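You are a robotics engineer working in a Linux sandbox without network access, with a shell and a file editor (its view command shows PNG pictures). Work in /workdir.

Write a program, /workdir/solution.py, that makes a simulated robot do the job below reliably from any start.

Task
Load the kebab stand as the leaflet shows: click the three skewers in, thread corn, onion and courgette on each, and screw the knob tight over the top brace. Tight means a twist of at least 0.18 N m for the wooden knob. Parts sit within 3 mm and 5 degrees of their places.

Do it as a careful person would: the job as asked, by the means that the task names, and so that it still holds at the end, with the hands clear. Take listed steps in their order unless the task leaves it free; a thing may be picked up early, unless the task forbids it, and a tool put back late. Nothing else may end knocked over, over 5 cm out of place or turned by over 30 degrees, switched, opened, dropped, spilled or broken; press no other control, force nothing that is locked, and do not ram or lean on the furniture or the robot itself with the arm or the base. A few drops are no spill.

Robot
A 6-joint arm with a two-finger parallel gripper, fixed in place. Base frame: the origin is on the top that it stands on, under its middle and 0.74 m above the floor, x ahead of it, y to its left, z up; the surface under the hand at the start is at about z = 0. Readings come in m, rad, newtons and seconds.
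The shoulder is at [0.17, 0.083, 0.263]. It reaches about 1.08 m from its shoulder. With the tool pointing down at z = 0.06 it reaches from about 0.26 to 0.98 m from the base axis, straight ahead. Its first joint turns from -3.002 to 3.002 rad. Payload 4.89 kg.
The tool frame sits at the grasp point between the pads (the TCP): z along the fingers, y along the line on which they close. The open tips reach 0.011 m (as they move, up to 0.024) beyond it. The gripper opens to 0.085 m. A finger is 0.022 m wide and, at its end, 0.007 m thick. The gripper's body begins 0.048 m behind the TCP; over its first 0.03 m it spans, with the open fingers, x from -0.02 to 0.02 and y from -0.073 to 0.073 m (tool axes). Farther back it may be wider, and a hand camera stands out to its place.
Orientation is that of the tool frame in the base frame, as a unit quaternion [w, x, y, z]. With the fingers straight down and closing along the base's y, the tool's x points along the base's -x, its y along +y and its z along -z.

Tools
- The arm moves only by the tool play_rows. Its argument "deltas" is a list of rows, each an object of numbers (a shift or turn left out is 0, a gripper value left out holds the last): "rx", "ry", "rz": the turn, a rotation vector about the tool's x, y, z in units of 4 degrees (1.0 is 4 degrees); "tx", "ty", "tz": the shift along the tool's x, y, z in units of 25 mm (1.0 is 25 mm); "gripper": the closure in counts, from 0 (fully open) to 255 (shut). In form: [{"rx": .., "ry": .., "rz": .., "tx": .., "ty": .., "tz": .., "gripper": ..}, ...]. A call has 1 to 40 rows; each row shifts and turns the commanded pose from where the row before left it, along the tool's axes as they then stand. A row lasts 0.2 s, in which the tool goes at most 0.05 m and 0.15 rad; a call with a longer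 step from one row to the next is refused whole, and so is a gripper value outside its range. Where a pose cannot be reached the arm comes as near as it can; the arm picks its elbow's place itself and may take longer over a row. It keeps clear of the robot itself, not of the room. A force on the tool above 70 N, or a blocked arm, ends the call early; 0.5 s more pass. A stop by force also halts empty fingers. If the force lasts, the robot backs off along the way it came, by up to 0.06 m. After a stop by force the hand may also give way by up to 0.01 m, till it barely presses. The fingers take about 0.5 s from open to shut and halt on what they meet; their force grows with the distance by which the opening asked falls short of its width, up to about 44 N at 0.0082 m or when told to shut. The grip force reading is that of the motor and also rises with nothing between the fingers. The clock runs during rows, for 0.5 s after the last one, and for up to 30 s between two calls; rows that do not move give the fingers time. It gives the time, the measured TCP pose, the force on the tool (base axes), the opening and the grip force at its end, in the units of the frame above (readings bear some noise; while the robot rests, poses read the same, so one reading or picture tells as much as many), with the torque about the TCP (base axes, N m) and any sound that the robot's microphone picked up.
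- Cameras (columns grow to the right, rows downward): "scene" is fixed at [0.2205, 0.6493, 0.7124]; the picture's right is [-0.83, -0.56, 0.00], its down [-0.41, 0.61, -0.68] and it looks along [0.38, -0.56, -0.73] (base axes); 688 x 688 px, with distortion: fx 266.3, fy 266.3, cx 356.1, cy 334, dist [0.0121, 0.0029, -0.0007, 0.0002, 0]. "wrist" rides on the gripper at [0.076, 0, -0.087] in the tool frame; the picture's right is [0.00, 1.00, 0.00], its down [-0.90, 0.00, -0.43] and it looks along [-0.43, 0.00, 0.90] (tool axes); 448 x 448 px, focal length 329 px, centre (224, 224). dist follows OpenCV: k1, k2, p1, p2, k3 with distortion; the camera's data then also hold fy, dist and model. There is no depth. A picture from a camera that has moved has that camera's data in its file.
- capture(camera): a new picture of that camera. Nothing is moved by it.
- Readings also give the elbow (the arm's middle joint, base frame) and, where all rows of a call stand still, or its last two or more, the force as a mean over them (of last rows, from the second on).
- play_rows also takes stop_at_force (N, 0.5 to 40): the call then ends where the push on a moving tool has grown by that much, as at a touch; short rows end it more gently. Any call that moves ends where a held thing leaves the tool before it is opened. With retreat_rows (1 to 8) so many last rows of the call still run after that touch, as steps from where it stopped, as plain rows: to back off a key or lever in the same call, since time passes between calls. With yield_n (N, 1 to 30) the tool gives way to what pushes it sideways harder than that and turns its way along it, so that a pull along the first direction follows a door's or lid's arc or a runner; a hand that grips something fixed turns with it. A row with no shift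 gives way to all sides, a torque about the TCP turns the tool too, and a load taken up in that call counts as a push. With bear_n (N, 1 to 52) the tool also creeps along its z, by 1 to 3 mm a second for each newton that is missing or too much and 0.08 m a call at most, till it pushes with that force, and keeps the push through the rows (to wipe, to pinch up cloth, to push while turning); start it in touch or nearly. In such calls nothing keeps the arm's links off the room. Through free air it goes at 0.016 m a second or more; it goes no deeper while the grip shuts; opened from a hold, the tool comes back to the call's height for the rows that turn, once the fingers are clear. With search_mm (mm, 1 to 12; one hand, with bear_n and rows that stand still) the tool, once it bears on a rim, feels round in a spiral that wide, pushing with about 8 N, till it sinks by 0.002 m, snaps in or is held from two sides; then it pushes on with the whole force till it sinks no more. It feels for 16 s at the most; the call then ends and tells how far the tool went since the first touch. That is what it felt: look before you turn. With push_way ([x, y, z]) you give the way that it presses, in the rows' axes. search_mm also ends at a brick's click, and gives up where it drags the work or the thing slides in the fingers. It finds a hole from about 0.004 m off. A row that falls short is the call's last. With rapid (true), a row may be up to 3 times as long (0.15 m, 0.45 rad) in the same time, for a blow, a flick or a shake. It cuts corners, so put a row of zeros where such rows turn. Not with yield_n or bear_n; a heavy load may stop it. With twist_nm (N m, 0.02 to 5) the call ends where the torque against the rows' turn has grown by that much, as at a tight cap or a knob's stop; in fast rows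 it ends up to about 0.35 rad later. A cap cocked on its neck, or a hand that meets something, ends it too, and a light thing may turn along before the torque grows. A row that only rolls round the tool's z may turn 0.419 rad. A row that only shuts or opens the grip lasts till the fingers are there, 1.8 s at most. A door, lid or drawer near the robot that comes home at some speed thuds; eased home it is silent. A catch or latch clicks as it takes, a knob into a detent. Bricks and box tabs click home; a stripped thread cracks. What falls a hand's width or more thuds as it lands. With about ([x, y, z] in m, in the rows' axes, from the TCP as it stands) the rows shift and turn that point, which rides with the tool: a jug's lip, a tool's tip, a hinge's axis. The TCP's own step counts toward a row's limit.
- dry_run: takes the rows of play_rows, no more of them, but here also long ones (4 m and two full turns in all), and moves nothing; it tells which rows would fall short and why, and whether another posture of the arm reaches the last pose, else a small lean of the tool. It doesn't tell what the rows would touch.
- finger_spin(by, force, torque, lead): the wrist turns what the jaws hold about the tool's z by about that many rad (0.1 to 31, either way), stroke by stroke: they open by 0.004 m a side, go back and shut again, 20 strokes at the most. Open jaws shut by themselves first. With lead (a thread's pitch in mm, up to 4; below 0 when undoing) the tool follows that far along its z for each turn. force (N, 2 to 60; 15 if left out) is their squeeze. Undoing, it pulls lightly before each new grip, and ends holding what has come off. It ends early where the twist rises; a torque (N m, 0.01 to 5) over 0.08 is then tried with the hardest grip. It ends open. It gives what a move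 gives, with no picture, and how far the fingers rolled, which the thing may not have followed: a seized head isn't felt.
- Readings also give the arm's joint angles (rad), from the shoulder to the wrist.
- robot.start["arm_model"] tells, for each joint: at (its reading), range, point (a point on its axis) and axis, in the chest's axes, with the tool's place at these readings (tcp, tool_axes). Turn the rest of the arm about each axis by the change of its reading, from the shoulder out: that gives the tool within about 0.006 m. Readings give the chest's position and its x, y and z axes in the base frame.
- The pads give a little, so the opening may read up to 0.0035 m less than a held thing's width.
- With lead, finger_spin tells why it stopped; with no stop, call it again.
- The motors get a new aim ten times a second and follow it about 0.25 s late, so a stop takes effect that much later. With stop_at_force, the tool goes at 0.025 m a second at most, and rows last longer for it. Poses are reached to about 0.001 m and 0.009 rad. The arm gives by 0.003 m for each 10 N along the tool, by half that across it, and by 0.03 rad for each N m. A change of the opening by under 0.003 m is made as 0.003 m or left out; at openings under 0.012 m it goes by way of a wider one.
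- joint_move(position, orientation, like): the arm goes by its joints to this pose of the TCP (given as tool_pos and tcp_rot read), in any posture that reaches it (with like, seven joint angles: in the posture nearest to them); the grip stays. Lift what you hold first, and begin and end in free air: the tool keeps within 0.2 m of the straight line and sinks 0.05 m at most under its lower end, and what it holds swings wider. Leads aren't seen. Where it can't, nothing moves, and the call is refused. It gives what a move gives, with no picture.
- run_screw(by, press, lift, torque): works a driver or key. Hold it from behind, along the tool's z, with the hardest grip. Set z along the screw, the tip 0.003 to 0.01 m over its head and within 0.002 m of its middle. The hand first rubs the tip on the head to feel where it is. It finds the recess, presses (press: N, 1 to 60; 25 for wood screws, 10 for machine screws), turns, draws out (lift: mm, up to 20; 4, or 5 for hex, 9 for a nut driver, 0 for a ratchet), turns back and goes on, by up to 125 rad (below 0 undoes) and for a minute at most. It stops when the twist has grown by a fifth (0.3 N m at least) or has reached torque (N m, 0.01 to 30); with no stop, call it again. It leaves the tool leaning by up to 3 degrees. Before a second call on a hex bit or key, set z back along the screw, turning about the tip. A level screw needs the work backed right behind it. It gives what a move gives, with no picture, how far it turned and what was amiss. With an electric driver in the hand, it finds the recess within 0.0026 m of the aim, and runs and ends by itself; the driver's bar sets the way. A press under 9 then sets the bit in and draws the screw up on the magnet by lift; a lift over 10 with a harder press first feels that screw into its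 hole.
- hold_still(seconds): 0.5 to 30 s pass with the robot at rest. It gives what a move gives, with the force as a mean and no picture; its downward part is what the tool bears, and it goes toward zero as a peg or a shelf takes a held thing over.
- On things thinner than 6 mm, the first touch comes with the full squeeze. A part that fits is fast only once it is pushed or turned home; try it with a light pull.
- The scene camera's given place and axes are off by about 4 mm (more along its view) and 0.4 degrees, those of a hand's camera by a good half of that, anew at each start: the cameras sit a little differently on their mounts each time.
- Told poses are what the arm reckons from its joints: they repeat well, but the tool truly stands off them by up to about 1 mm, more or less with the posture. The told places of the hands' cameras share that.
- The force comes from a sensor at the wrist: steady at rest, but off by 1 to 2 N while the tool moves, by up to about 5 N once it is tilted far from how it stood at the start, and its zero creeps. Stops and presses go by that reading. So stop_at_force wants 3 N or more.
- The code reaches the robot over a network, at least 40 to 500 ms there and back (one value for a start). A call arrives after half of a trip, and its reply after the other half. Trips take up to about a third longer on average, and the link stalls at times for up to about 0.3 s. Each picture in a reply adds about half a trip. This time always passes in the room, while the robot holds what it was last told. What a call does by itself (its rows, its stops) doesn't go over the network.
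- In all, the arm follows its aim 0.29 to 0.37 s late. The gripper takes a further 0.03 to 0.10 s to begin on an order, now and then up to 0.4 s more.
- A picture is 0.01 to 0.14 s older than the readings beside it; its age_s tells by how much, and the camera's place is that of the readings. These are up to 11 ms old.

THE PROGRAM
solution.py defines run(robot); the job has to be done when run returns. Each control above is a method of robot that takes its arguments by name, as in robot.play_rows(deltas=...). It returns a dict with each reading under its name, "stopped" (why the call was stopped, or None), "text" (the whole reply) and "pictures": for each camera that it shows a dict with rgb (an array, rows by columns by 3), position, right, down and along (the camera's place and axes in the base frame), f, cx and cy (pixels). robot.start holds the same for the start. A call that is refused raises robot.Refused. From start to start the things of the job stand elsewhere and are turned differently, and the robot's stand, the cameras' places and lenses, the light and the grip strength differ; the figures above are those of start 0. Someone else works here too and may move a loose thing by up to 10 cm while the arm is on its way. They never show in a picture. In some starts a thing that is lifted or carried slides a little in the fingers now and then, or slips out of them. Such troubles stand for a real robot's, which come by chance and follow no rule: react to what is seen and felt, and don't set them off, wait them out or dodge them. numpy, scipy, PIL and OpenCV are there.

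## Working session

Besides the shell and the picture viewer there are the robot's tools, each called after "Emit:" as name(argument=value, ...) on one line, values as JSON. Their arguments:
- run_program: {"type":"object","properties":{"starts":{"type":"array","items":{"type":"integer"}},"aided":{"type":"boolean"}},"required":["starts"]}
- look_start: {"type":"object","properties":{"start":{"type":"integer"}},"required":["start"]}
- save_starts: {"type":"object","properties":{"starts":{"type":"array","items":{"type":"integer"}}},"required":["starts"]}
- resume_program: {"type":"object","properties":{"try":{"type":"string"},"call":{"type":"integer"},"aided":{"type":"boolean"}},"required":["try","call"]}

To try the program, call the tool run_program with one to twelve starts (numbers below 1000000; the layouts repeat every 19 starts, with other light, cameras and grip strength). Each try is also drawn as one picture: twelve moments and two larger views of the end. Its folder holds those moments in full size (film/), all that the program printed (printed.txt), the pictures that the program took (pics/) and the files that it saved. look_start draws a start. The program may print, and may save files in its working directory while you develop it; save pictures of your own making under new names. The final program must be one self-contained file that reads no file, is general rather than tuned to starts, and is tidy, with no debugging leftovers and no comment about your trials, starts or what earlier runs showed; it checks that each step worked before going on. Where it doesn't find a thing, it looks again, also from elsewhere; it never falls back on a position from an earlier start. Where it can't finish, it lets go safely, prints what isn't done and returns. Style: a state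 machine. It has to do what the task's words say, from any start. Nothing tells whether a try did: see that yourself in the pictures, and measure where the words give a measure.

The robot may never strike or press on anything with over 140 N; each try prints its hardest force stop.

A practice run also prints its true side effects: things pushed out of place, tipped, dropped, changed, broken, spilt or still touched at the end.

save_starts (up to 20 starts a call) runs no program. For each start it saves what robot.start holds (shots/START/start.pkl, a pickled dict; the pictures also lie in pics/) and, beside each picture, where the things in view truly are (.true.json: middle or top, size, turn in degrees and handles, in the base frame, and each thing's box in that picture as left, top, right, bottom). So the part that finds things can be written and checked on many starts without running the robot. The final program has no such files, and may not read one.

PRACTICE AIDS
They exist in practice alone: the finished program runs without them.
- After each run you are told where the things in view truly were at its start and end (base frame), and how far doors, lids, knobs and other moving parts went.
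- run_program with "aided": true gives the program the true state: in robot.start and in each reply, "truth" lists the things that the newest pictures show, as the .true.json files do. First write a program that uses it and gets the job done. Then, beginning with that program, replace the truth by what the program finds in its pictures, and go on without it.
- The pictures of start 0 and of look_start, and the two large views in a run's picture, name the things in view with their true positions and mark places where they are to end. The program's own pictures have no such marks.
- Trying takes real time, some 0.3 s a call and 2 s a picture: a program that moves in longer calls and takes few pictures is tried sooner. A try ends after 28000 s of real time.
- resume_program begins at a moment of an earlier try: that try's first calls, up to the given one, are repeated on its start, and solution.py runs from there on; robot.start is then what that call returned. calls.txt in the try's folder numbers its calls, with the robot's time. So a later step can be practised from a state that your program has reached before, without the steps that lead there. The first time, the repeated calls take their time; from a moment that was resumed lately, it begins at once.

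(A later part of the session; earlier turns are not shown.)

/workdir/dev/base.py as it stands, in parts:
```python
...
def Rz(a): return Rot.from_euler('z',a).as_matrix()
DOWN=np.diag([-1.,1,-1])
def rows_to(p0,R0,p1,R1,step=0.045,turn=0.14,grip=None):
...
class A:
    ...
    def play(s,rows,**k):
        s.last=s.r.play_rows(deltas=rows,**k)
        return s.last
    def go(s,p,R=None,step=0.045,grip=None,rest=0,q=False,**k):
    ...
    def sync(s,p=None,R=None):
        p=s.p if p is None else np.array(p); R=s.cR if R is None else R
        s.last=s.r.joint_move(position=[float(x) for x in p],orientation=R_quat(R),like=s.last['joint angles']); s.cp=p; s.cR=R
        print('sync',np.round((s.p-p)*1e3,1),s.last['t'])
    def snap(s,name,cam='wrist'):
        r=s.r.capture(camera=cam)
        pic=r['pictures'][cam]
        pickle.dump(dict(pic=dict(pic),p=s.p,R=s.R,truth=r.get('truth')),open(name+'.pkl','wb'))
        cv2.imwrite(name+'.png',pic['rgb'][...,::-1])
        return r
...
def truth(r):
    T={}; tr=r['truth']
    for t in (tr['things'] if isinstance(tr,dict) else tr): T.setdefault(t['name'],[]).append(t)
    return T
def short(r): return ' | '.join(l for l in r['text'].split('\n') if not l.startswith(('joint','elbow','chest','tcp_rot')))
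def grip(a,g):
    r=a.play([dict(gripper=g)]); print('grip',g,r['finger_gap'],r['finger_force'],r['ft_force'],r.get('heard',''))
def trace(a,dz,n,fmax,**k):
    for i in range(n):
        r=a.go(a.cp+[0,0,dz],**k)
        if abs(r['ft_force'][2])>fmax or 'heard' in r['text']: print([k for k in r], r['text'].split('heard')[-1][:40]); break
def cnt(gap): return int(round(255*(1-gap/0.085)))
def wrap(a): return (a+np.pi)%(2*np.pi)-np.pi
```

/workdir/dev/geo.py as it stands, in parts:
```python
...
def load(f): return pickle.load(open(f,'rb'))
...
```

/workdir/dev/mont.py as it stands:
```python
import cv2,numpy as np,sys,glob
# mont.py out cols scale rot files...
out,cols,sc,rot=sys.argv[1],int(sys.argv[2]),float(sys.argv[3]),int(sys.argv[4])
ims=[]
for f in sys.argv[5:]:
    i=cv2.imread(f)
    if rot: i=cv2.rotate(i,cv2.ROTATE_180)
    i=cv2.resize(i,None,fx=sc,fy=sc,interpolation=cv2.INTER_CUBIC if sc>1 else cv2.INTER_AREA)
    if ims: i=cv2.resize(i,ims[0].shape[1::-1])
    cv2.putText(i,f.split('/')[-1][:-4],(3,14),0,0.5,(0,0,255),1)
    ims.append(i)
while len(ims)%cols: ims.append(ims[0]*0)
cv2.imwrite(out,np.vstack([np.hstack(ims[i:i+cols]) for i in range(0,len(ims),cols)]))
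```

View /workdir/dev/v.png

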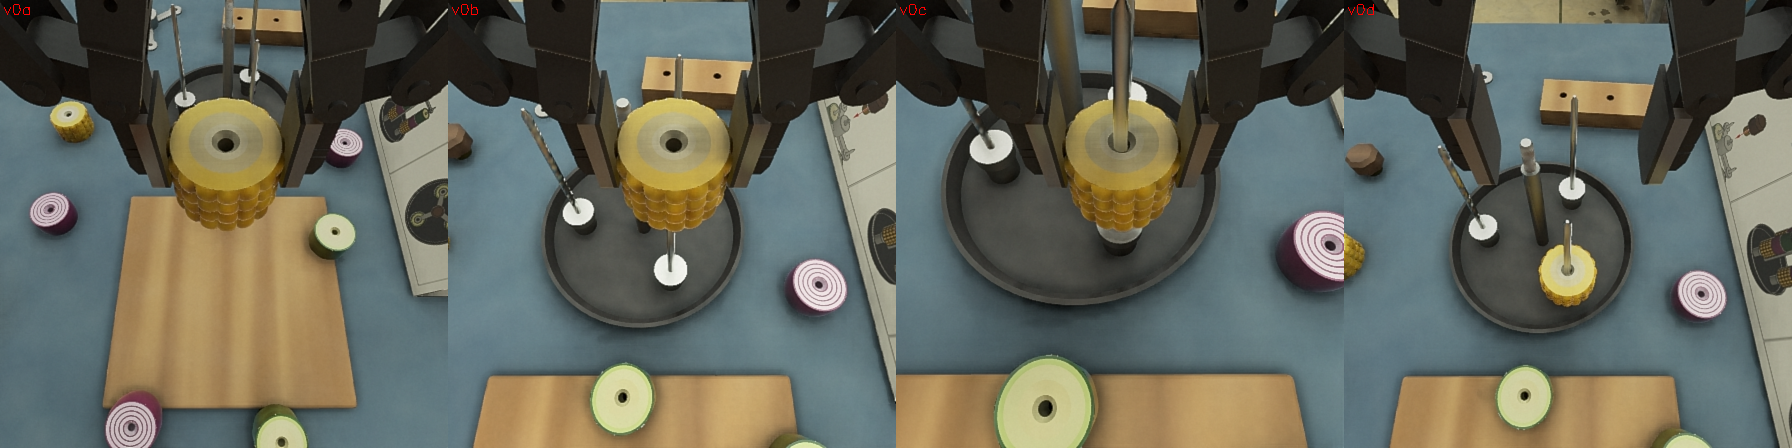

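```bash
cd /workdir && grep -n "" runs/006_start9/calls.txt | sed -n '48,56p'; cat > dev/e5.py <<'E'
def pose(h,lean): return Rz(h)@Rot.from_euler('y',-lean).as_matrix()@DOWN
def run(robot):
    a=A(robot)
    a.go([0.45,-0.15,0.30],DOWN)
    def dry(*way):
        rows=[];p,R=a.cp,a.cR
        for q,S in way: rows+=rows_to(p,R,np.array(q),S,step=0.05,turn=0.3); p,R=np.array(q),S
        t=time.time(); r=robot.dry_run(deltas=rows); return r,len(rows),time.time()-t
    r,n,t=dry(([0.32,-0.027,0.25],DOWN),([0.32,-0.027,0.035],DOWN)); print(r,n,t)
    r,n,t=dry(([0.5,-0.027,0.25],DOWN)); print(r,n,t)
    r,n,t=dry(([1.03,-0.25,0.25],DOWN),([1.03,-0.25,0.035],DOWN)); print(r,n,t)
    for xy in ([0.32,-0.027],[0.236,-0.2]):
      az=np.arctan2(xy[1],xy[0]-0.06)
      for h in (0,90,-90,180):
        for lean in (0,):
            R=pose(az+np.radians(h*.99),np.radians(lean))
            r,n,t=dry(([*xy,0.25],R),([*xy,0.03],R)); print(xy,h,lean,n,r['text'][:260])
      for h,lean in ((0,-10),(0,-20),(0,-30),(178,10),(178,20)):
            R=pose(az+np.radians(h),np.radians(lean))
            r,n,t=dry(([*xy,0.25],R),([*xy,0.03],R)); print(xy,h,lean,n,r['text'][:200])
E
cat dev/base.py dev/e5.py > solution.py
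```

```text
48:48 79.6 s play_rows
49:49 81.1 s play_rows
50:50 82.2 s joint_move
51:51 83.3 s play_rows
52:52 86.6 s play_rows
53:53 88.7 s play_rows
54:54 90.0 s play_rows
55:55 91.9 s play_rows
56:56 92.2 s capture
```

Emit:
run_program(starts=[9])

```text
start 9: the program ran to its end; ended at 7 s after 22 calls; force stops 0; side effects: none; picture: runs/007_start9/film.png
truly, at the start (base frame, m): kebab stand middle [0.581, -0.28, 0.078], turned 177.0 degrees; corn wheel middle [0.343, -0.275, 0.023], turned 149.0 degrees; corn wheel middle [0.32, -0.027, 0.015], turned -129.0 degrees; corn wheel middle [0.563, -0.084, 0.015], turned -54.0 degrees; onion slice middle [0.236, -0.2, 0.018], turned 62.0 degrees; onion slice middle [0.525, -0.421, 0.012], turned -25.0 degrees; onion slice middle [0.434, -0.087, 0.012], turned 64.0 degrees; courgette slice middle [0.226, -0.32, 0.018], turned 123.0 degrees; courgette slice middle [0.447, -0.272, 0.022], turned -116.0 degrees; courgette slice middle [0.403, -0.387, 0.022], turned -138.0 degrees; top brace middle [0.788, -0.166, 0.009], turned 39.0 degrees; steel skewer middle [0.76, -0.3, 0.078], turned 176.0 degrees; steel skewer middle [0.756, -0.354, 0.078], turned 176.0 degrees; steel skewer middle [0.752, -0.409, 0.078], turned 176.0 degrees; wooden knob middle [0.67, -0.089, 0.016], turned 89.0 degrees; vegetable board middle [0.353, -0.28, 0.004], turned 180.0 degrees
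truly, at the end (base frame, m): kebab stand middle [0.581, -0.28, 0.078], turned 177.0 degrees; corn wheel middle [0.343, -0.275, 0.023], turned 149.0 degrees; corn wheel middle [0.32, -0.027, 0.015], turned -129.0 degrees; corn wheel middle [0.563, -0.084, 0.015], turned -54.0 degrees; onion slice middle [0.236, -0.2, 0.018], turned 62.0 degrees; onion slice middle [0.525, -0.421, 0.012], turned -25.0 degrees; onion slice middle [0.434, -0.087, 0.012], turned 64.0 degrees; courgette slice middle [0.226, -0.32, 0.018], turned 123.0 degrees; courgette slice middle [0.447, -0.272, 0.022], turned -116.0 degrees; courgette slice middle [0.403, -0.387, 0.022], turned -138.0 degrees; top brace middle [0.788, -0.166, 0.009], turned 39.0 degrees; steel skewer middle [0.76, -0.3, 0.078], turned 176.0 degrees; steel skewer middle [0.756, -0.354, 0.078], turned 176.0 degrees; steel skewer middle [0.752, -0.409, 0.078], turned 176.0 degrees; wooden knob middle [0.67, -0.089, 0.016], turned 89.0 degrees; vegetable board middle [0.353, -0.28, 0.004], turned 180.0 degrees
ody; short by 0.033 m and 0.0 rad; no clear posture reaches the last pose from here; it does with the tool turned by [0.017, 0.262, 0.0] rad about the base axes)
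[0.32, -0.027] 180 0 16 would fall short: row 10, 11, 12, 13, 14, 15, 16 (row 10: joint 6 at its end (1 is at the shoulder); short by 0.019 m and 0.314 rad; no clear posture reaches the last pose from here; it does with the tool turned by [0.157, -0.209, 0.0] rad about the base axes)
[0.32, -0.027] 0 -10 9 every row is in reach
[0.32, -0.027] 0 -20 9 every row is in reach
[0.32, -0.027] 0 -30 9 every row is in reach
[0.32, -0.027] 178 10 16 would fall short: row 10, 11, 12, 13, 14, 15, 16 (row 10: joint 6 at its end (1 is at the shoulder); short by 0.017 m and 0.279 rad; another posture of the arm reaches the last pose)
[0.32, -0.027] 178 20 16 would fall short: row 10, 11, 12, 13, 14, 15, 16 (row 10: joint 6 at its end (1 is at the shoulder); short by 0.015 m and 0.244 rad; another posture of the arm reaches the last pose)
[0.236, -0.2] 0 0 10 would fall short: row 9, 10 (row 9: the arm would meet the robot's body; short by 0.024 m and 0.0 rad; no clear posture reaches the last pose from here; it does with the tool turned by [0.017, 0.262, 0.0] rad about the base axes)
[0.236, -0.2] 90 0 10 would fall short: row 9, 10 (row 9: the arm would meet the robot's body; short by 0.024 m and 0.0 rad; no clear posture reaches the last pose from here; it does with the tool turned by [-0.192, -0.175, 0.0] rad about the base axes)
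[0.236, -0.2] -90 0 14 would fall short: row 13, 14 (row 13: the arm would meet the robot's body; short by 0.025 m and 0.0 rad; no clear posture reaches the last pose from here; it does with the tool turned by [0.192, 0.175, 0.0] rad about the base axes)
[0.236, -0.2] 180 0 13 would fall short: row 7, 8, 9, 10, 11, 12, 13 (row 7: joint 6 at its end (1 is at the shoulder); short by 0.013 m and 0.122 rad; another posture of the arm reaches the last pose)
[0.236, -0.2] 0 -10 10 every row is in reach
[0.236, -0.2] 0 -20 10 every row is in reach
[0.236, -0.2] 0 -30 10 every row is in reach
[0.236, -0.2] 178 10 13 would fall short: row 7, 8, 9, 10, 11, 12, 13 (row 7: joint 6 at its end (1 is at the shoulder); short by 0.011 m and 0.105 rad; another posture of the arm reaches the last pose)
[0.236, -0.2] 178 20 13 would fall short: row 7, 8, 9, 10, 11, 12, 13 (row 7: joint 6 at its end (1 is at the shoulder); short by 0.01 m and 0.087 rad; another posture of the arm reaches the last pose)
```

```bash
cd /workdir && sed -n 2,6p runs/007_start9/printed.txt | cut -c1-700; python3 - <<'E'
import pickle,numpy as np
np.set_printoptions(precision=4,suppress=True,linewidth=200)
for s in range(19):
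    d=pickle.load(open(f'/workdir/shots/{s}/start.pkl','rb')); m=d['arm_model']
    print(s,d['chest position'],m['point'][0],np.round(m['at'],2),np.round(m['range'][6],2), np.round(np.linalg.norm(np.diff(np.array(m['point']+[m['tcp']]),axis=0),axis=1),4))
E
```

```text
{'stopped': None, 'text': "would fall short: row 8, 9 (row 8: the arm would meet the robot's body; short by 0.03 m and 0.0 rad; no clear posture reaches the last pose from here; it does with the tool turned by [-0.192, 0.192, 0.0] rad about the base axes)", 'would fall short': "row 8, 9 (row 8: the arm would meet the robot's body; short by 0.03 m and 0.0 rad; no clear posture reaches the last pose from here; it does with the tool turned by [-0.192, 0.192, 0.0] rad about the base axes)", 'pictures': {}} 9 0.18692350387573242
{'stopped': None, 'text': 'every row is in reach', 'every row is in reach': '', 'pictures': {}} 3 0.15743589401245117
{'stopped': None, 'text': 'would fall short: row 10, 11, 12 (row 10: joint 3 at its end (1 is at the shoulder); short by 0.011 m and 0.0 rad; no clear posture reaches the last pose from here)', 'would fall short': 'row 10, 11, 12 (row 10: joint 3 at its end (1 is at the shoulder); short by 0.011 m and 0.0 rad; no clear posture reaches the last pose from here)', 'pictures': {}} 17 0.1806333065032959
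[0.32, -0.027] 0 0 9 would fall short: row 8, 9 (row 8: the arm would meet the robot's body; short by 0.035 m and 0.0 rad; no clear posture reaches the last pose from here; it does with the tool turned by [-0.157, 0.209, 0.0] rad about the base axes)
[0.32, -0.027] 90 0 10 would fall short: row 9, 10 (row 9: the arm would meet the robot's body; short by 0.035 m and 0.0 rad; no clear posture reaches the last pose from here; it does with the tool turned by [-0.035, -0.262, 0.0] rad about the base axes)
0 [0.0001, -0.0, 0.2632] [0.06, 0.0, 0.0] [-0.93 -0.04  0.    1.89  1.85  1.57 -0.93] [-3.05  3.05] [0.138  0.     0.4448 0.3921 0.127  0.1414 0.142 ]
1 [0.0001, -0.0001, 0.2631] [0.06, 0.0, 0.0] [-1.3   0.03  0.    2.04  2.07  1.57 -1.3 ] [-3.05  3.05] [0.138  0.     0.4448 0.392  0.127  0.1414 0.142 ]
2 [-0.0002, -0.0001, 0.2632] [0.06, 0.0, 0.0] [-1.55  0.33  0.    1.67  2.    1.57 -1.55] [-3.05  3.05] [0.138  0.     0.4447 0.3919 0.1269 0.1414 0.142 ]
3 [0.0001, -0.0001, 0.263] [0.06, 0.0, 0.0] [-0.25 -0.25  0.    2.27  2.01  1.57 -0.25] [-3.05  3.05] [0.138  0.     0.4447 0.392  0.127  0.1414 0.142 ]
4 [-0.0002, 0.0002, 0.2631] [0.06, 0.0, 0.0] [-0.46  0.18  0.    1.76  1.95  1.57 -0.46] [-3.05  3.05] [0.138  0.     0.4447 0.3921 0.1271 0.1414 0.142 ]
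5 [-0.0, -0.0001, 0.263] [0.06, 0.0, 0.0] [-0.26  0.04  0.    1.82  1.86  1.57 -0.26] [-3.05  3.05] [0.1379 0.     0.4448 0.392  0.127  0.1415 0.142 ]
6 [0.0001, -0.0, 0.2629] [0.06, 0.0, 0.0] [ 1.08 -0.12  0.    2.03  1.91  1.57  1.08] [-3.05  3.05] [0.1381 0.     0.4448 0.3921 0.127  0.1413 0.1421]
7 [0.0, 0.0, 0.2629] [0.06, 0.0, 0.0] [-1.39 -0.17  0.    2.13  1.96  1.57 -1.39] [-3.05  3.05] [0.138  0.     0.4448 0.392  0.1271 0.1415 0.142 ]
8 [0.0, -0.0, 0.2631] [0.06, 0.0, 0.0] [-1.3  -0.01  0.    2.12  2.11  1.57 -1.3 ] [-3.05  3.05] [0.138  0.     0.4448 0.392  0.1269 0.1414 0.1421]
9 [-0.0003, 0.0001, 0.263] [0.06, 0.0, 0.0] [-0.76 -0.14  0.    2.14  2.    1.57 -0.76] [-3.05  3.05] [0.138  0.     0.4448 0.392  0.127  0.1414 0.142 ]
10 [0.0, 0.0, 0.263] [0.06, 0.0, 0.0] [-0.98  0.17  0.    1.93  2.1   1.57 -0.98] [-3.05  3.05] [0.138  0.     0.4447 0.392  0.127  0.1414 0.142 ]
11 [0.0, -0.0001, 0.2632] [0.06, 0.0, 0.0] [-0.61 -0.18  0.    2.25  2.07  1.57 -0.61] [-3.05  3.05] [0.138  0.     0.4448 0.392  0.1269 0.1414 0.1421]
12 [-0.0001, -0.0, 0.263] [0.06, 0.0, 0.0] [-1.34 -0.02  0.    1.86  1.84  1.57 -1.34] [-3.05  3.05] [0.138  0.     0.4447 0.3919 0.127  0.1414 0.1421]
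13 [-0.0001, 0.0003, 0.2628] [0.06, 0.0, 0.0] [-0.39 -0.08  0.    2.04  1.96  1.57 -0.39] [-3.05  3.05] [0.138  0.     0.4447 0.392  0.1269 0.1415 0.142 ]
14 [-0.0, -0.0001, 0.2629] [0.06, 0.0, 0.0] [1.49 0.05 0.   2.02 2.07 1.57 1.49] [-3.05  3.05] [0.138  0.     0.4448 0.392  0.127  0.1414 0.1421]
15 [-0.0, -0.0, 0.263] [0.06, 0.0, 0.0] [-1.59  0.32  0.    1.52  1.84  1.57 -1.59] [-3.05  3.05] [0.138  0.     0.4448 0.392  0.1269 0.1414 0.1421]
16 [0.0, -0.0, 0.263] [0.06, 0.0, 0.0] [-0.3   0.25  0.    1.82  2.07  1.57 -0.3 ] [-3.05  3.05] [0.138  0.     0.4448 0.392  0.1271 0.1415 0.142 ]
17 [0.0001, -0.0, 0.2631] [0.06, 0.0, 0.0] [-0.31  0.01  0.    2.01  2.03  1.57 -0.31] [-3.05  3.05] [0.138  0.     0.4448 0.392  0.127  0.1414 0.1421]
18 [-0.0002, 0.0001, 0.263] [0.06, 0.0, 0.0] [-0.13  0.21  0.    1.76  1.97  1.57 -0.13] [-3.05  3.05] [0.138  0.     0.4448 0.392  0.127  0.1413 0.1421]
```

```bash
cd /workdir && cat > dev/e6.py <<'E'
def run(robot):
    a=A(robot); a.sync([0.6,-0.2,0.25],DOWN)
    st=np.array([0.581,-0.28]); br=np.array([0.788,-0.166]); kn=np.array([0.67,-0.089])
    a.go([*br,0.12],DOWN,grip=cnt(.055)); r=a.snap('b0'); print(truth(r).get('top brace'))
    pic=r['pictures']['wrist']
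    # arm angle
    ang=np.radians(np.arange(0,360,0.5)); g=cv2.GaussianBlur(pic['rgb'].min(2).astype(np.float32),(0,0),1); sc=0
    for rad in (0.025,0.03,0.035,0.04):
        P=np.c_[br[0]+rad*np.cos(ang),br[1]+rad*np.sin(ang),0*ang+0.004]-pic['position']; z=P@pic['along']
        sc=sc+cv2.remap(g,(224+pic['f']*(P@pic['right'])/z).astype(np.float32)[None],(224+pic['f']*(P@pic['down'])/z).astype(np.float32)[None],1)[0]
    ph=np.angle((sc*np.exp(3j*ang)).sum())/3; print('arm',np.degrees(ph))
    ph=np.radians(39-90+120) if abs(wrap(3*(ph-np.radians(39-90))))<1 else np.radians(39+90-120) if abs(wrap(3*(ph-np.radians(39+90))))<1 else ph
    print(np.degrees(ph))
    R=Rz(ph)@DOWN
    a.go([*br,0.06],R); a.go([*br,0.029],step=0.01,rest=1,stop_at_force=5); grip(a,cnt(0.028))
    a.go([*br,0.22]); a.snap('b1')
    R=Rz(np.radians(177-90-120))@DOWN
    a.go([*st,0.22],R); a.go([*st,0.195],rest=1); a.snap('b2')
    trace(a,-0.003,15,10); a.snap('b3')
    grip(a,cnt(0.05)); a.go([*st,0.25]); print(truth(a.snap('b4')).get('top brace'))
    a.go([*kn,0.25],DOWN); a.go([*kn,0.032],rest=1); grip(a,cnt(0.026)); a.go([*kn,0.24]); a.snap('b5')
    a.go([*st,0.24]); a.go([*st,0.198],rest=1)
    trace(a,-0.002,12,8); a.snap('b6')
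    for i in range(8):
        r=a.play([dict(rz=3.0,tz=0.0017*3*4/5)]*3); print(short(r))
        if i==3: break
    a.snap('b7')
    for i in range(3):
        r=robot.finger_spin(by=20,force=20,torque=0.25,lead=1.25); a.last=r; print(short(r)); print(list(r))
        print(truth(a.snap(f'b8{i}')).get('wooden knob'))
    a.sync(); a.go([*st,0.28],grip=0); a.snap('b9')
E
cat dev/base.py dev/e6.py > solution.py
```

```text
(no output)
```

Emit:
resume_program(try="006_start9", call=50, aided=true)

```text
start 9: the program ran to its end; ended at 159 s after 44 calls; force stops 0; side effects: none; picture: runs/008_start9/film.png
truly, at the start (base frame, m): kebab stand middle [0.581, -0.28, 0.078], turned 177.0 degrees; corn wheel middle [0.343, -0.275, 0.023], turned 149.0 degrees; corn wheel middle [0.32, -0.027, 0.015], turned -129.0 degrees; corn wheel middle [0.563, -0.084, 0.015], turned -54.0 degrees; onion slice middle [0.236, -0.2, 0.018], turned 62.0 degrees; onion slice middle [0.525, -0.421, 0.012], turned -25.0 degrees; onion slice middle [0.434, -0.087, 0.012], turned 64.0 degrees; courgette slice middle [0.226, -0.32, 0.018], turned 123.0 degrees; courgette slice middle [0.447, -0.272, 0.022], turned -116.0 degrees; courgette slice middle [0.403, -0.387, 0.022], turned -138.0 degrees; top brace middle [0.788, -0.166, 0.009], turned 39.0 degrees; steel skewer middle [0.76, -0.3, 0.078], turned 176.0 degrees; steel skewer middle [0.756, -0.354, 0.078], turned 176.0 degrees; steel skewer middle [0.752, -0.409, 0.078], turned 176.0 degrees; wooden knob middle [0.67, -0.089, 0.016], turned 89.0 degrees; vegetable board middle [0.353, -0.28, 0.004], turned 180.0 degrees
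truly, at the end (base frame, m): kebab stand middle [0.581, -0.28, 0.078], turned 177.0 degrees; corn wheel middle [0.343, -0.275, 0.023], turned 149.0 degrees; corn wheel middle [0.32, -0.027, 0.015], turned -129.0 degrees; corn wheel middle [0.565, -0.082, 0.015], turned -54.0 degrees; onion slice middle [0.236, -0.2, 0.018], turned 62.0 degrees; onion slice middle [0.525, -0.421, 0.012], turned -25.0 degrees; onion slice middle [0.434, -0.087, 0.012], turned 64.0 degrees; courgette slice middle [0.226, -0.32, 0.018], turned 123.0 degrees; courgette slice middle [0.447, -0.272, 0.022], turned -116.0 degrees; courgette slice middle [0.403, -0.387, 0.022], turned -138.0 degrees; top brace middle [0.565, -0.207, 0.022], turned -46.0 degrees; steel skewer middle [0.534, -0.304, 0.08], turned -166.0 degrees; steel skewer middle [0.626, -0.309, 0.08], turned 136.0 degrees; steel skewer middle [0.584, -0.227, 0.08], turned 75.0 degrees; wooden knob middle [0.513, -0.082, 0.016], turned -144.0 degrees; skewer block middle [0.756, -0.354, 0.012], turned 176.0 degrees
ol_pos: [0.5815, -0.2813, 0.2025] | ft_force: [-0.5, 0.9, 16.2] | ft_torque: [-0.03, -0.1, 0.06] | finger_gap: 0.0314 | finger_force: 22.7
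t: 129.5 | tool_pos: [0.5817, -0.2812, 0.2023] | ft_force: [0.4, -1.5, 16.3] | ft_torque: [0.09, -0.1, 0.05] | finger_gap: 0.0314 | finger_force: 23.1
t: 131.0 | tool_pos: [0.5819, -0.2807, 0.2017] | ft_force: [-0.2, -1.3, 16.1] | ft_torque: [0.01, -0.15, 0.04] | finger_gap: 0.0314 | finger_force: 22.5
t: 150.1 | tool_pos: [0.5816, -0.2798, 0.1984] | ft_force: [-0.8, -0.1, 0.6] | mean force: [-0.68, -0.23, 0.61] | ft_torque: [0.02, -0.11, 0.0] | finger_gap: 0.0 | finger_force: 32.3 | heard: thud | fingers rolled: 0.873 | strokes: 1 | stopped: the grip shut on nothing
['stopped', 'text', 't', 'tool_pos', 'tcp_rot', 'ft_force', 'mean force', 'ft_torque', 'finger_gap', 'finger_force', 'joint angles', 'elbow', 'chest position', 'chest axes', 'heard', 'fingers rolled', 'strokes', 'truth', 'pictures']
[{'name': 'wooden knob', 'centre': [0.513, -0.082, 0.016], 'size': [0.032, 0.032, 0.031], 'yaw': -144.0, 'tilt': 180, 'foot_top_z': [0.0, 0.031]}]
t: 152.9 | tool_pos: [0.5816, -0.2798, 0.1984] | ft_force: [-0.7, -0.1, 0.7] | mean force: [-0.69, -0.24, 0.66] | ft_torque: [0.02, -0.11, 0.0] | finger_gap: 0.0 | finger_force: 31.7 | fingers rolled: 0.0 | strokes: 0 | stopped: the jaws are shut, and hold nothing
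['stopped', 'text', 't', 'tool_pos', 'tcp_rot', 'ft_force', 'mean force', 'ft_torque', 'finger_gap', 'finger_force', 'joint angles', 'elbow', 'chest position', 'chest axes', 'fingers rolled', 'strokes', 'truth', 'pictures']
[{'name': 'wooden knob', 'centre': [0.513, -0.082, 0.016], 'size': [0.032, 0.032, 0.031], 'yaw': -144.0, 'tilt': 180, 'foot_top_z': [0.0, 0.031]}]
t: 155.8 | tool_pos: [0.5816, -0.2798, 0.1984] | ft_force: [-0.7, -0.1, 0.8] | mean force: [-0.71, -0.23, 0.65] | ft_torque: [0.02, -0.11, 0.0] | finger_gap: 0.0 | finger_force: 32.6 | fingers rolled: 0.0 | strokes: 0 | stopped: the jaws are shut, and hold nothing
['stopped', 'text', 't', 'tool_pos', 'tcp_rot', 'ft_force', 'mean force', 'ft_torque', 'finger_gap', 'finger_force', 'joint angles', 'elbow', 'chest position', 'chest axes', 'fingers rolled', 'strokes', 'truth', 'pictures']
[{'name': 'wooden knob', 'centre': [0.513, -0.082, 0.016], 'size': [0.032, 0.032, 0.031], 'yaw': -144.0, 'tilt': 180, 'foot_top_z': [0.0, 0.031]}]
sync [-0.1  0.  -0.1] 157.6
go [ 0.581 -0.28   0.28 ] e [0.2 0.4 0.3] [0. 4. 4.] None F [-0.5, -0.8, 0.7] [0.12, -0.07, -0.01] 0.0851
```

```bash
cd /workdir && head -n 44 runs/008_start9/printed.txt | cut -c1-170; python3 dev/mont.py dev/v.png 4 1 1 runs/008_start9/b[0-7].png
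```

```text
sync [ 0.5 -0.1  0. ] 85.1
go [ 0.788 -0.166  0.12 ] e [-0.6  0.8 -0.3] [0. 2. 2.] None F [-0.5, -0.9, 0.5] [0.13, -0.1, 0.0] 0.0548 
[{'name': 'top brace', 'centre': [0.788, -0.166, 0.009], 'size': [0.113, 0.099, 0.018], 'yaw': 39.0, 'tilt': 0, 'foot_top_z': [0.0, 0.018]}]
arm -43.30619207449487
69.0
go [ 0.788 -0.166  0.06 ] e [-0.1  0.2 -0.8] [-4.  2.  2.] None F [-0.8, -1.1, -0.2] [0.15, -0.12, 0.01] 0.0548 
go [ 0.788 -0.166  0.029] e [-0.4  0.6 -0.2] [-4.  2.  6.] None F [-0.7, -0.6, 1.2] [0.11, -0.11, 0.02] 0.0548 
grip 171 0.0311 19.6 [-0.3, -0.6, 0.2] 
go [ 0.788 -0.166  0.22 ] e [0.1 0.3 0.4] [-4.  2. -4.] None F [-0.4, -0.1, -0.9] [0.0, -0.06, -0.03] 0.0311 
go [ 0.581 -0.28   0.22 ] e [-0.2  0.2 -0.4] [1. 2. 2.] None F [-0.9, -0.1, -0.8] [0.05, -0.1, 0.0] 0.0311 
go [ 0.581 -0.28   0.195] e [ 0.3  0.1 -0.4] [ 2. -1. -0.] None F [-0.9, -0.3, -0.7] [0.06, -0.11, 0.01] 0.0311 
go [ 0.581 -0.28   0.192] e [ 0.2  0.1 -0.2] [ 2. -1. -0.] None F [-1.2, -1.2, -0.9] [0.19, -0.16, 0.03] 0.0311 
go [ 0.581 -0.28   0.189] e [ 0.2  0.3 -0.6] [ 2.  1. -0.] None F [-0.5, -0.9, -1.2] [0.14, -0.07, 0.02] 0.0311 
go [ 0.581 -0.28   0.186] e [ 0.   0.3 -0.2] [ 2.  1. -0.] None F [-0.8, 0.1, -1.5] [0.0, -0.11, 0.02] 0.0311 
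go [ 0.581 -0.28   0.183] e [0.3 0.1 1. ] [ 2. -1. -0.] None F [-0.6, -1.3, 2.4] [0.12, -0.1, 0.01] 0.0307 
go [ 0.581 -0.28   0.18 ] e [ 0.1 -0.2  3.5] [-2. -1. -0.] None F [-0.2, 0.6, 8.6] [0.14, -0.11, 0.0] 0.0303 
go [ 0.581 -0.28   0.177] e [ 0.1 -0.2  6.5] [ 1. -2. -0.] None F [-3.0, -0.9, 14.1] [0.12, -0.13, 0.01] 0.0303 
['stopped', 'text', 't', 'tool_pos', 'tcp_rot', 'ft_force', 'ft_torque', 'finger_gap', 'finger_force', 'joint angles', 'elbow', "joints allow a turn about the tool's z of
tool_pos: [0.5811, -0.2802, 0.1
grip 105 0.05 0.2 [-0.7, -0.7, 0.3] 
go [ 0.581 -0.28   0.25 ] e [-0.3  0.5  0. ] [ 1. -2. -0.] None F [-0.3, 0.0, 0.6] [0.01, -0.03, -0.01] 0.05 
[{'name': 'top brace', 'centre': [0.575, -0.289, 0.165], 'size': [0.113, 0.099, 0.018], 'yaw': -70.0, 'tilt': 8, 'foot_top_z': [0.145, 0.184]}]
go [ 0.67  -0.089  0.25 ] e [-0.1  0.5 -0.7] [ 6.  6. -2.] None F [-0.2, -0.4, 0.5] [0.08, -0.04, 0.0] 0.05 
go [ 0.67  -0.089  0.032] e [-0.2  0.4 -0.8] [2. 4. 0.] None F [-0.7, 0.0, 0.9] [0.01, -0.1, 0.02] 0.05 
grip 177 0.0318 23.4 [-0.7, -0.5, 0.7] 
go [ 0.67  -0.089  0.24 ] e [-0.4  0.4 -0.1] [2. 4. 0.] None F [-0.4, -0.5, -0.1] [0.08, -0.06, -0.01] 0.0318 
go [ 0.581 -0.28   0.24 ] e [-0.5 -0.5 -0.4] [-2.  0.  0.] None F [-0.3, -0.3, 0.2] [0.05, -0.02, -0.02] 0.0318 
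go [ 0.581 -0.28   0.198] e [0.5 0.1 5.3] [ 0. -2.  0.] None F [-2.3, 0.7, 12.7] [0.12, -0.03, 0.01] 0.0318 
go [ 0.581 -0.28   0.196] e [0.4 0.1 7.3] [ 0. -6.  0.] None F [-0.6, 1.0, 16.9] [0.17, -0.03, 0.01] 0.0318 
['stopped', 'text', 't', 'tool_pos', 'tcp_rot', 'ft_force', 'ft_torque', 'finger_gap', 'finger_force', 'joint angles', 'elbow', "joints allow a turn about the tool's z of
tool_pos: [0.5814, -0.2799, 0.2
t: 126.5 | tool_pos: [0.5816, -0.2804, 0.2025] | ft_force: [-0.4, 0.6, 16.1] | ft_torque: [0.13, -0.11, 0.04] | finger_gap: 0.0314 | finger_force: 23.4
t: 128.0 | tool_pos: [0.5815, -0.2813, 0.2025] | ft_force: [-0.5, 0.9, 16.2] | ft_torque: [-0.03, -0.1, 0.06] | finger_gap: 0.0314 | finger_force: 22.7
t: 129.5 | tool_pos: [0.5817, -0.2812, 0.2023] | ft_force: [0.4, -1.5, 16.3] | ft_torque: [0.09, -0.1, 0.05] | finger_gap: 0.0314 | finger_force: 23.1
t: 131.0 | tool_pos: [0.5819, -0.2807, 0.2017] | ft_force: [-0.2, -1.3, 16.1] | ft_torque: [0.01, -0.15, 0.04] | finger_gap: 0.0314 | finger_force: 22.5
t: 150.1 | tool_pos: [0.5816, -0.2798, 0.1984] | ft_force: [-0.8, -0.1, 0.6] | mean force: [-0.68, -0.23, 0.61] | ft_torque: [0.02, -0.11, 0.0] | finger_gap: 0.0 | finger
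['stopped', 'text', 't', 'tool_pos', 'tcp_rot', 'ft_force', 'mean force', 'ft_torque', 'finger_gap', 'finger_force', 'joint angles', 'elbow', 'chest position', 'chest axe
[{'name': 'wooden knob', 'centre': [0.513, -0.082, 0.016], 'size': [0.032, 0.032, 0.031], 'yaw': -144.0, 'tilt': 180, 'foot_top_z': [0.0, 0.031]}]
t: 152.9 | tool_pos: [0.5816, -0.2798, 0.1984] | ft_force: [-0.7, -0.1, 0.7] | mean force: [-0.69, -0.24, 0.66] | ft_torque: [0.02, -0.11, 0.0] | finger_gap: 0.0 | finger
['stopped', 'text', 't', 'tool_pos', 'tcp_rot', 'ft_force', 'mean force', 'ft_torque', 'finger_gap', 'finger_force', 'joint angles', 'elbow', 'chest position', 'chest axe
[{'name': 'wooden knob', 'centre': [0.513, -0.082, 0.016], 'size': [0.032, 0.032, 0.031], 'yaw': -144.0, 'tilt': 180, 'foot_top_z': [0.0, 0.031]}]
t: 155.8 | tool_pos: [0.5816, -0.2798, 0.1984] | ft_force: [-0.7, -0.1, 0.8] | mean force: [-0.71, -0.23, 0.65] | ft_torque: [0.02, -0.11, 0.0] | finger_gap: 0.0 | finger
['stopped', 'text', 't', 'tool_pos', 'tcp_rot', 'ft_force', 'mean force', 'ft_torque', 'finger_gap', 'finger_force', 'joint angles', 'elbow', 'chest position', 'chest axe
[{'name': 'wooden knob', 'centre': [0.513, -0.082, 0.016], 'size': [0.032, 0.032, 0.031], 'yaw': -144.0, 'tilt': 180, 'foot_top_z': [0.0, 0.031]}]
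```

View /workdir/dev/v.png

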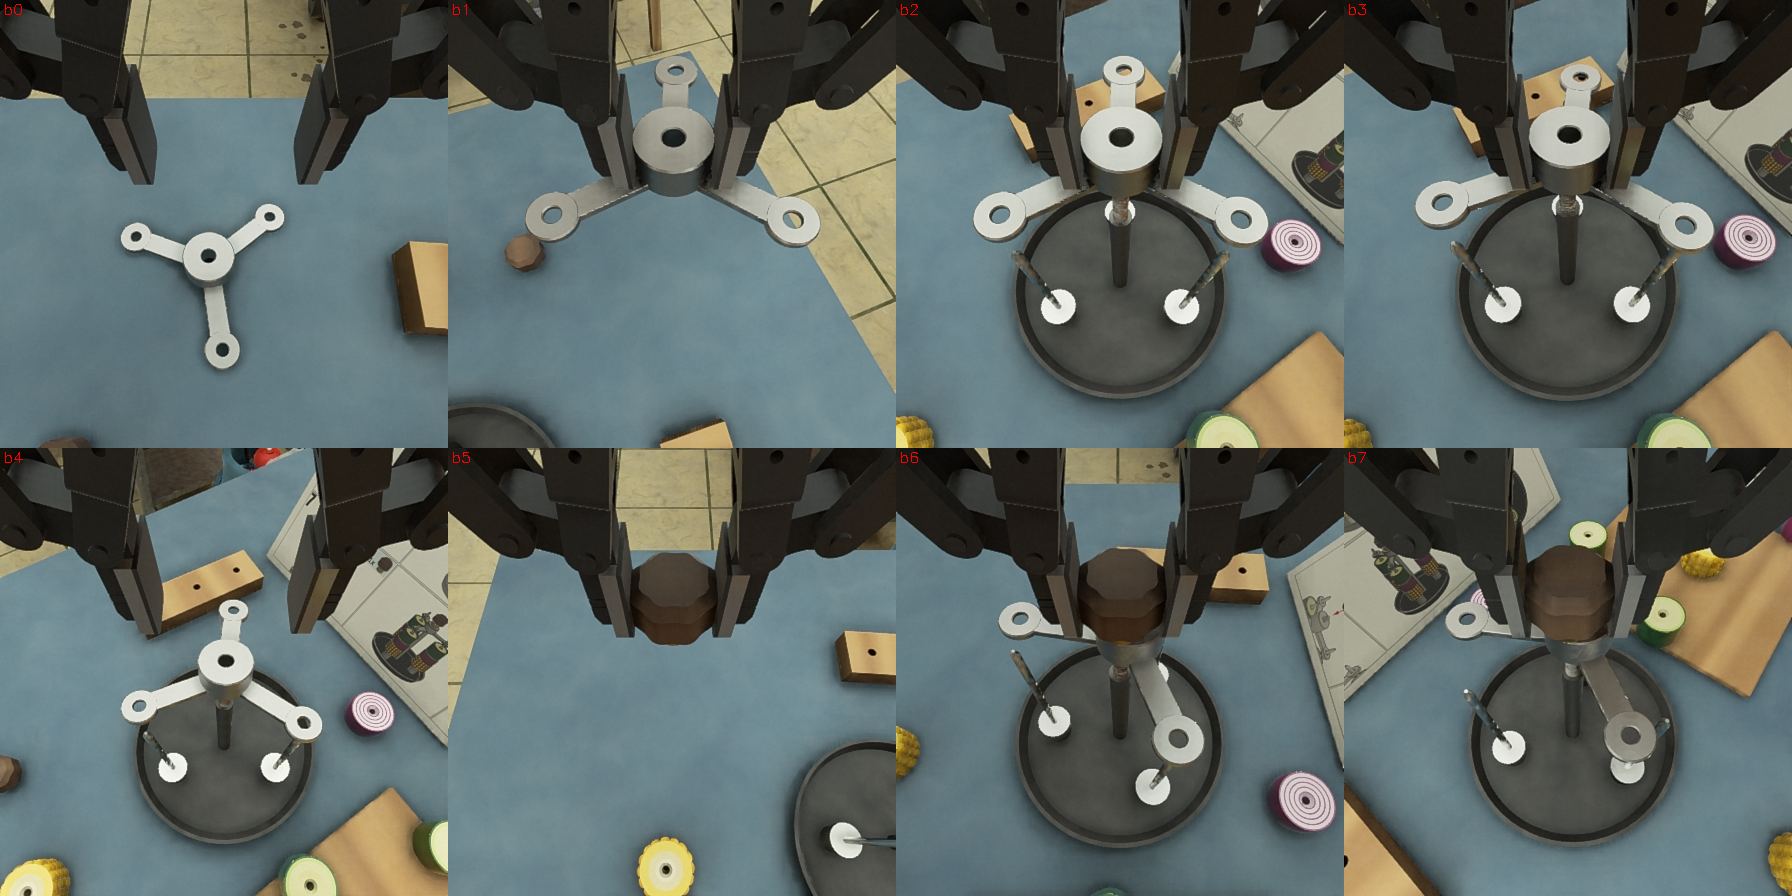

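```bash
mkdir -p /workdir/src && cd /workdir && cat > src/a_head.py <<'E'
"""Load the vegetable kebab stand: skewers, corn, onion, courgette, top brace, knob.

The parts are found with the hand camera, each is looked at again just before it is
gripped, and the stand is measured again just before a part goes on. Lengths are in
metres, angles in radians, forces in newtons.
"""
import itertools
from dataclasses import dataclass, field

import cv2
import numpy as np
from scipy import ndimage
from scipy.optimize import least_squares
from scipy.spatial.transform import Rotation

UP = np.array([0.0, 0.0, 1.0])
TOOL_DOWN = np.diag([-1.0, 1.0, -1.0])
deg = np.radians

E
cat > src/b_geom.py <<'E'

# ---------------------------------------------------------------- geometry

def turn(rotvec):
    return Rotation.from_rotvec(np.array(rotvec, float)).as_matrix()


def rotvec(matrix):
    return Rotation.from_matrix(matrix).as_rotvec()


def norm(v):
    return np.linalg.norm(v, axis=-1)


def unit(v):
    return np.asarray(v, float) / np.linalg.norm(v)


def wrap(angle, period=2 * np.pi):
    return (angle + period / 2) % period - period / 2


def level(angle):
    """Level unit vector(s) with this bearing."""
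    return np.stack([np.cos(angle), np.sin(angle), np.zeros_like(angle)], -1)


def bearing(v):
    return np.arctan2(v[1], v[0])


def at_height(p, z):
    return np.array([p[0], p[1], z])


def flat_distance(a, b):
    return norm(np.asarray(a)[..., :2] - np.asarray(b)[..., :2])


def swing(axis):
    """The shortest rotation that takes the vertical to this axis."""
    normal = np.cross(UP, axis)
    return turn(normal / max(norm(normal), 1e-9) * np.arctan2(norm(normal), axis[2]))


def attitude(heading, lean=0.0, axis=UP):
    """Tool axes for fingers that point down `axis`, with the camera looking towards
    `heading`; `lean` swings the finger tips that way, about the closing line."""
    return swing(axis) @ turn([0, 0, heading]) @ turn([0, -lean, 0]) @ TOOL_DOWN

E
cat > src/c_arm.py <<'E'

# ---------------------------------------------------------------- the arm

class Setback(Exception):
    """A step did not work out; the state machine decides what to try next."""


class Kinematics:
    """Closed-form posture of the arm (elbow up), from the robot's own description."""

    def __init__(self, start):
        model = start["arm_model"]
        points, axes = np.array(model["point"]), np.array(model["axis"])
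        self.pivot = np.array(start["chest position"]) + points[0]
        side = axes[1]

        def in_plane(v):
            return norm(v - (v @ side) * side)

        self.upper = in_plane(points[3] - points[1])
        self.fore = in_plane(points[4] - points[3])
        self.offset = (points[5] - points[0]) @ side
        self.wrist = (points[6] - points[5]) @ np.cross(side, -axes[6])
        self.hand = (np.array(model["tcp"]) - points[5]) @ axes[6]
        self.bend_range = model["range"][3]
        self.roll_limit = model["range"][6][1]

    def frame(self, p, R):
        """The wrist's centre, the first joint's angle and the last joint's."""
        centre = p - self.hand * R[:, 2]
        out = centre - self.pivot
        pan = bearing(out) - np.arcsin(min(1.0, self.offset / norm(out[:2])))
        back = unit(np.cross(level(pan + np.pi / 2), R[:, 2]))
        return centre, pan, back, np.arctan2(R[:, 0] @ np.cross(R[:, 2], back), R[:, 0] @ back)

    def links(self, p, R):
        """Points along the wrist and the forearm, or None for a pose out of reach."""
        centre, pan, back, roll = self.frame(p, R)
        knuckle = centre + abs(self.wrist) * back
        end = knuckle - self.offset * level(pan + np.pi / 2)
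        span = norm(end - self.pivot)
        bend = np.arccos(np.clip((span ** 2 - self.upper ** 2 - self.fore ** 2)
                                 / (2 * self.upper * self.fore), -1, 1))
        if (not self.bend_range[0] + 0.28 < bend < self.bend_range[1] - 0.03
                or abs(roll) > self.roll_limit - 0.12 or (end - self.pivot) @ level(pan) < 0.06):
            return None
        along = (end - self.pivot) / span
        rise = np.arcsin(self.fore * np.sin(bend) / span)
        elbow = self.pivot + turn(-rise * level(pan + np.pi / 2)) @ along * self.upper
        return np.vstack([np.linspace(centre, knuckle, 3), np.linspace(knuckle, end, 4),
                          np.linspace(end, elbow, 10)])


class Arm:
    """Moves the tool and keeps track of the commanded pose (p, R)."""

    def __init__(self, robot):
        self.robot = robot
        self.kin = Kinematics(robot.start)
        self.reading = robot.start
        self.sounds = []
        self.p, self.R = self.position, self.axes
        self.adrift = True

    @property
    def position(self):
        return np.array(self.reading["tool_pos"], float)

    @property
    def axes(self):
        return Rotation.from_quat(np.roll(self.reading["tcp_rot"], -1)).as_matrix()

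    @property
    def force(self):
        return np.array(self.reading.get("mean force", self.reading["ft_force"]), float)

    @property
    def gap(self):
        return self.reading["finger_gap"]

    def call(self, control, **arguments):
        try:
            self.reading = getattr(self.robot, control)(**arguments)
        except self.robot.Refused as why:
            raise Setback(f"{control} was refused: {why}") from why
        if self.reading.get("heard"):
            self.sounds.append(str(self.reading["heard"]))
        return self.reading["stopped"]

    def heard(self, *words):
        return any(word in sound for sound in self.sounds for word in words)

    def lose_track(self):
        """After a call that steers by itself, the measured pose stands in for the commanded."""
        self.p, self.R, self.adrift = self.position, self.axes, True

    def settle(self):
        """In free air: make the commanded pose exactly known again."""
        if self.adrift:
            quaternion = np.roll(Rotation.from_matrix(self.R).as_quat(), 1)
            self.call("joint_move", position=self.p.tolist(), orientation=quaternion.tolist(),
                      like=list(self.reading["joint angles"]))
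            self.adrift = False

    def rows(self, path):
        rows, p, R = [], self.p, self.R
        for q, S in path:
            step = np.r_[R.T @ (q - p) / 0.025, rotvec(R.T @ S) / deg(4)]
            rows.append(dict(zip(("tx", "ty", "tz", "rx", "ry", "rz"), step.tolist())))
            p, R = q, S
        return rows

    def straight(self, p, R, step, start=None):
        p0, R0 = start or (self.p, self.R)
        spin = rotvec(R0.T @ R)
        n = int(max(1, np.ceil(norm(p - p0) / step), np.ceil(norm(spin) / 0.14)))
        return [(p0 + (p - p0) * s, R0 @ turn(spin * s)) for s in np.arange(1, n + 1) / n]

    def around(self, p, R, start=None, step=0.04, spin=0.14):
        """A path that circles the first joint and never rolls the wrist through its stop."""
        def coordinates(p, R):
            centre, pan, _, roll = self.kin.frame(p, R)
            out = centre - self.kin.pivot
            tilt = turn([0, 0, -pan]) @ R @ turn([0, 0, -roll]) @ TOOL_DOWN
            return np.r_[pan, roll, turn([0, 0, -pan]) @ out, rotvec(tilt)]

        def pose(c):
            pan = turn([0, 0, c[0]])
            R = pan @ turn(c[5:]) @ TOOL_DOWN @ turn([0, 0, c[1]])
            return self.kin.pivot + pan @ c[2:5] + self.kin.hand * R[:, 2], R

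        first = start or (self.p, self.R)
        a, b = coordinates(*first), coordinates(p, R)
        for n in itertools.count(max(1, int(norm(p - first[0]) / step))):
            path = [pose(a + (b - a) * s) for s in np.arange(1, n + 1) / n]
            if all(norm(v[0] - u[0]) <= step and norm(rotvec(u[1].T @ v[1])) <= spin
                   for u, v in zip([first] + path, path)):
                return path

    def follow(self, path, rest=0, **options):
        """Play a path; returns why it stopped, if it did."""
        while path:
            part, path = path[:38], path[38:]
            origin = self.p
            stopped = self.call("play_rows", deltas=self.rows(part) + [{}] * (0 if path else rest),
                                **options)
            self.p, self.R = part[-1]
            if stopped and "as was asked" in stopped and norm(self.p - origin) > 1e-6:
                way = unit(self.p - origin)
                self.p, self.adrift = origin + way * ((self.position - origin) @ way), True
            elif stopped:
                self.lose_track()
            if stopped:
                return stopped
        return None

    def move(self, path, rest=0):
        """Follow a path through free air."""
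        stopped = self.follow(path, rest)
        if stopped or norm(self.position - self.p) > 0.006:
            self.lose_track()
            raise Setback(f"a move did not arrive ({stopped})")

    def line(self, p, R=None, step=0.04, rest=0):
        self.move(self.straight(p, self.R if R is None else R, step), rest)

    def feel(self, p, force, step=0.005):
        """Go towards p until the push has grown by `force`; true at a touch."""
        return bool(self.follow(self.straight(p, self.R, step), stop_at_force=force))

    def can_follow(self, path):
        reply = self.robot.dry_run(deltas=self.rows(path[:40]))
        return "fall short" not in reply["text"]

    def jaws(self, opening):
        counts = int(np.clip(round(255 * (1 - opening / 0.085)), 0, 255))
        self.call("play_rows", deltas=[{"gripper": counts}])

E
cat > dev/c1.py <<'E'
import pickle,time
def truth(r):
    T={}; tr=r['truth']
    for t in (tr['things'] if isinstance(tr,dict) else tr): T.setdefault(t['name'],[]).append(t)
    return T
def run(robot):
    a=Arm(robot); T=truth(robot.start); D=[]
    k=a.kin; print(k.upper,k.fore,k.offset,k.wrist,k.hand,k.links(a.p,a.R)[-1],robot.start['elbow'],k.frame(a.p,a.R)[1::2],robot.start['joint angles'])
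    def snap(tag):
        r=robot.capture(camera='wrist'); D.append(dict(tag=tag,pic=dict(r['pictures']['wrist']),p=a.position,R=a.axes,gap=a.gap,truth=r['truth']))
    st=np.array(T['kebab stand'][0]['centre']); az=bearing(st-k.pivot)
    a.line(at_height(a.p,0.38)); a.settle()
    for r,lean,side in ((0.36,0,1),(0.60,0,1),(0.85,8,1),(0.85,8,-1),(0.60,0,-1),(0.36,0,-1)):
        p=at_height(k.pivot+r*level(az)+side*0.15*level(az+np.pi/2),0.37 if r<.7 else 0.35)
        R=attitude(az,deg(lean)); print(k.links(p,R) is not None,end=' ')
        a.move(a.around(p,R),rest=1); snap('survey')
    a.move(a.around(at_height(st,0.33),attitude(az)))
    for h in (0,115,-115):
        R=attitude(az+deg(h)); a.move(a.around(at_height(st+0.03*level(az+deg(h)),0.215),R),rest=1); snap('stand')
    things=[t for n in ('corn wheel','onion slice','courgette slice') for t in sorted(T[n],key=lambda t:-t['tilt'])[:1]]+T['wooden knob']+T['top brace']+T['steel skewer'][1:2]
    for t in things:
        c=np.array(t['centre']); h=bearing(c-k.pivot)
        for side in (1,-1):
            for back in np.arange(0,0.3,0.02):
                lean=max(0,np.arctan2(0.076+back,0.27)-deg(20))
                p=at_height(c-back*level(h)+side*0.065*level(h+np.pi/2),0.25 if t['name'] in('steel skewer','wooden knob') else 0.22); R=attitude(h,lean)
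                if k.links(p,R) is not None: break
            if p[1]<-0.55 or (p[0]>0.5 and p[1]>0.3 and c[1]>0.2): p[2]=0.33
            try: a.move(a.around(p,R),rest=1); snap(t['name'])
            except Setback as e: print(e)
    pickle.dump(D,open('data.pkl','wb'))
E
cat src/a_head.py src/b_geom.py src/c_arm.py dev/c1.py > solution.py
```

```text
(no output)
```

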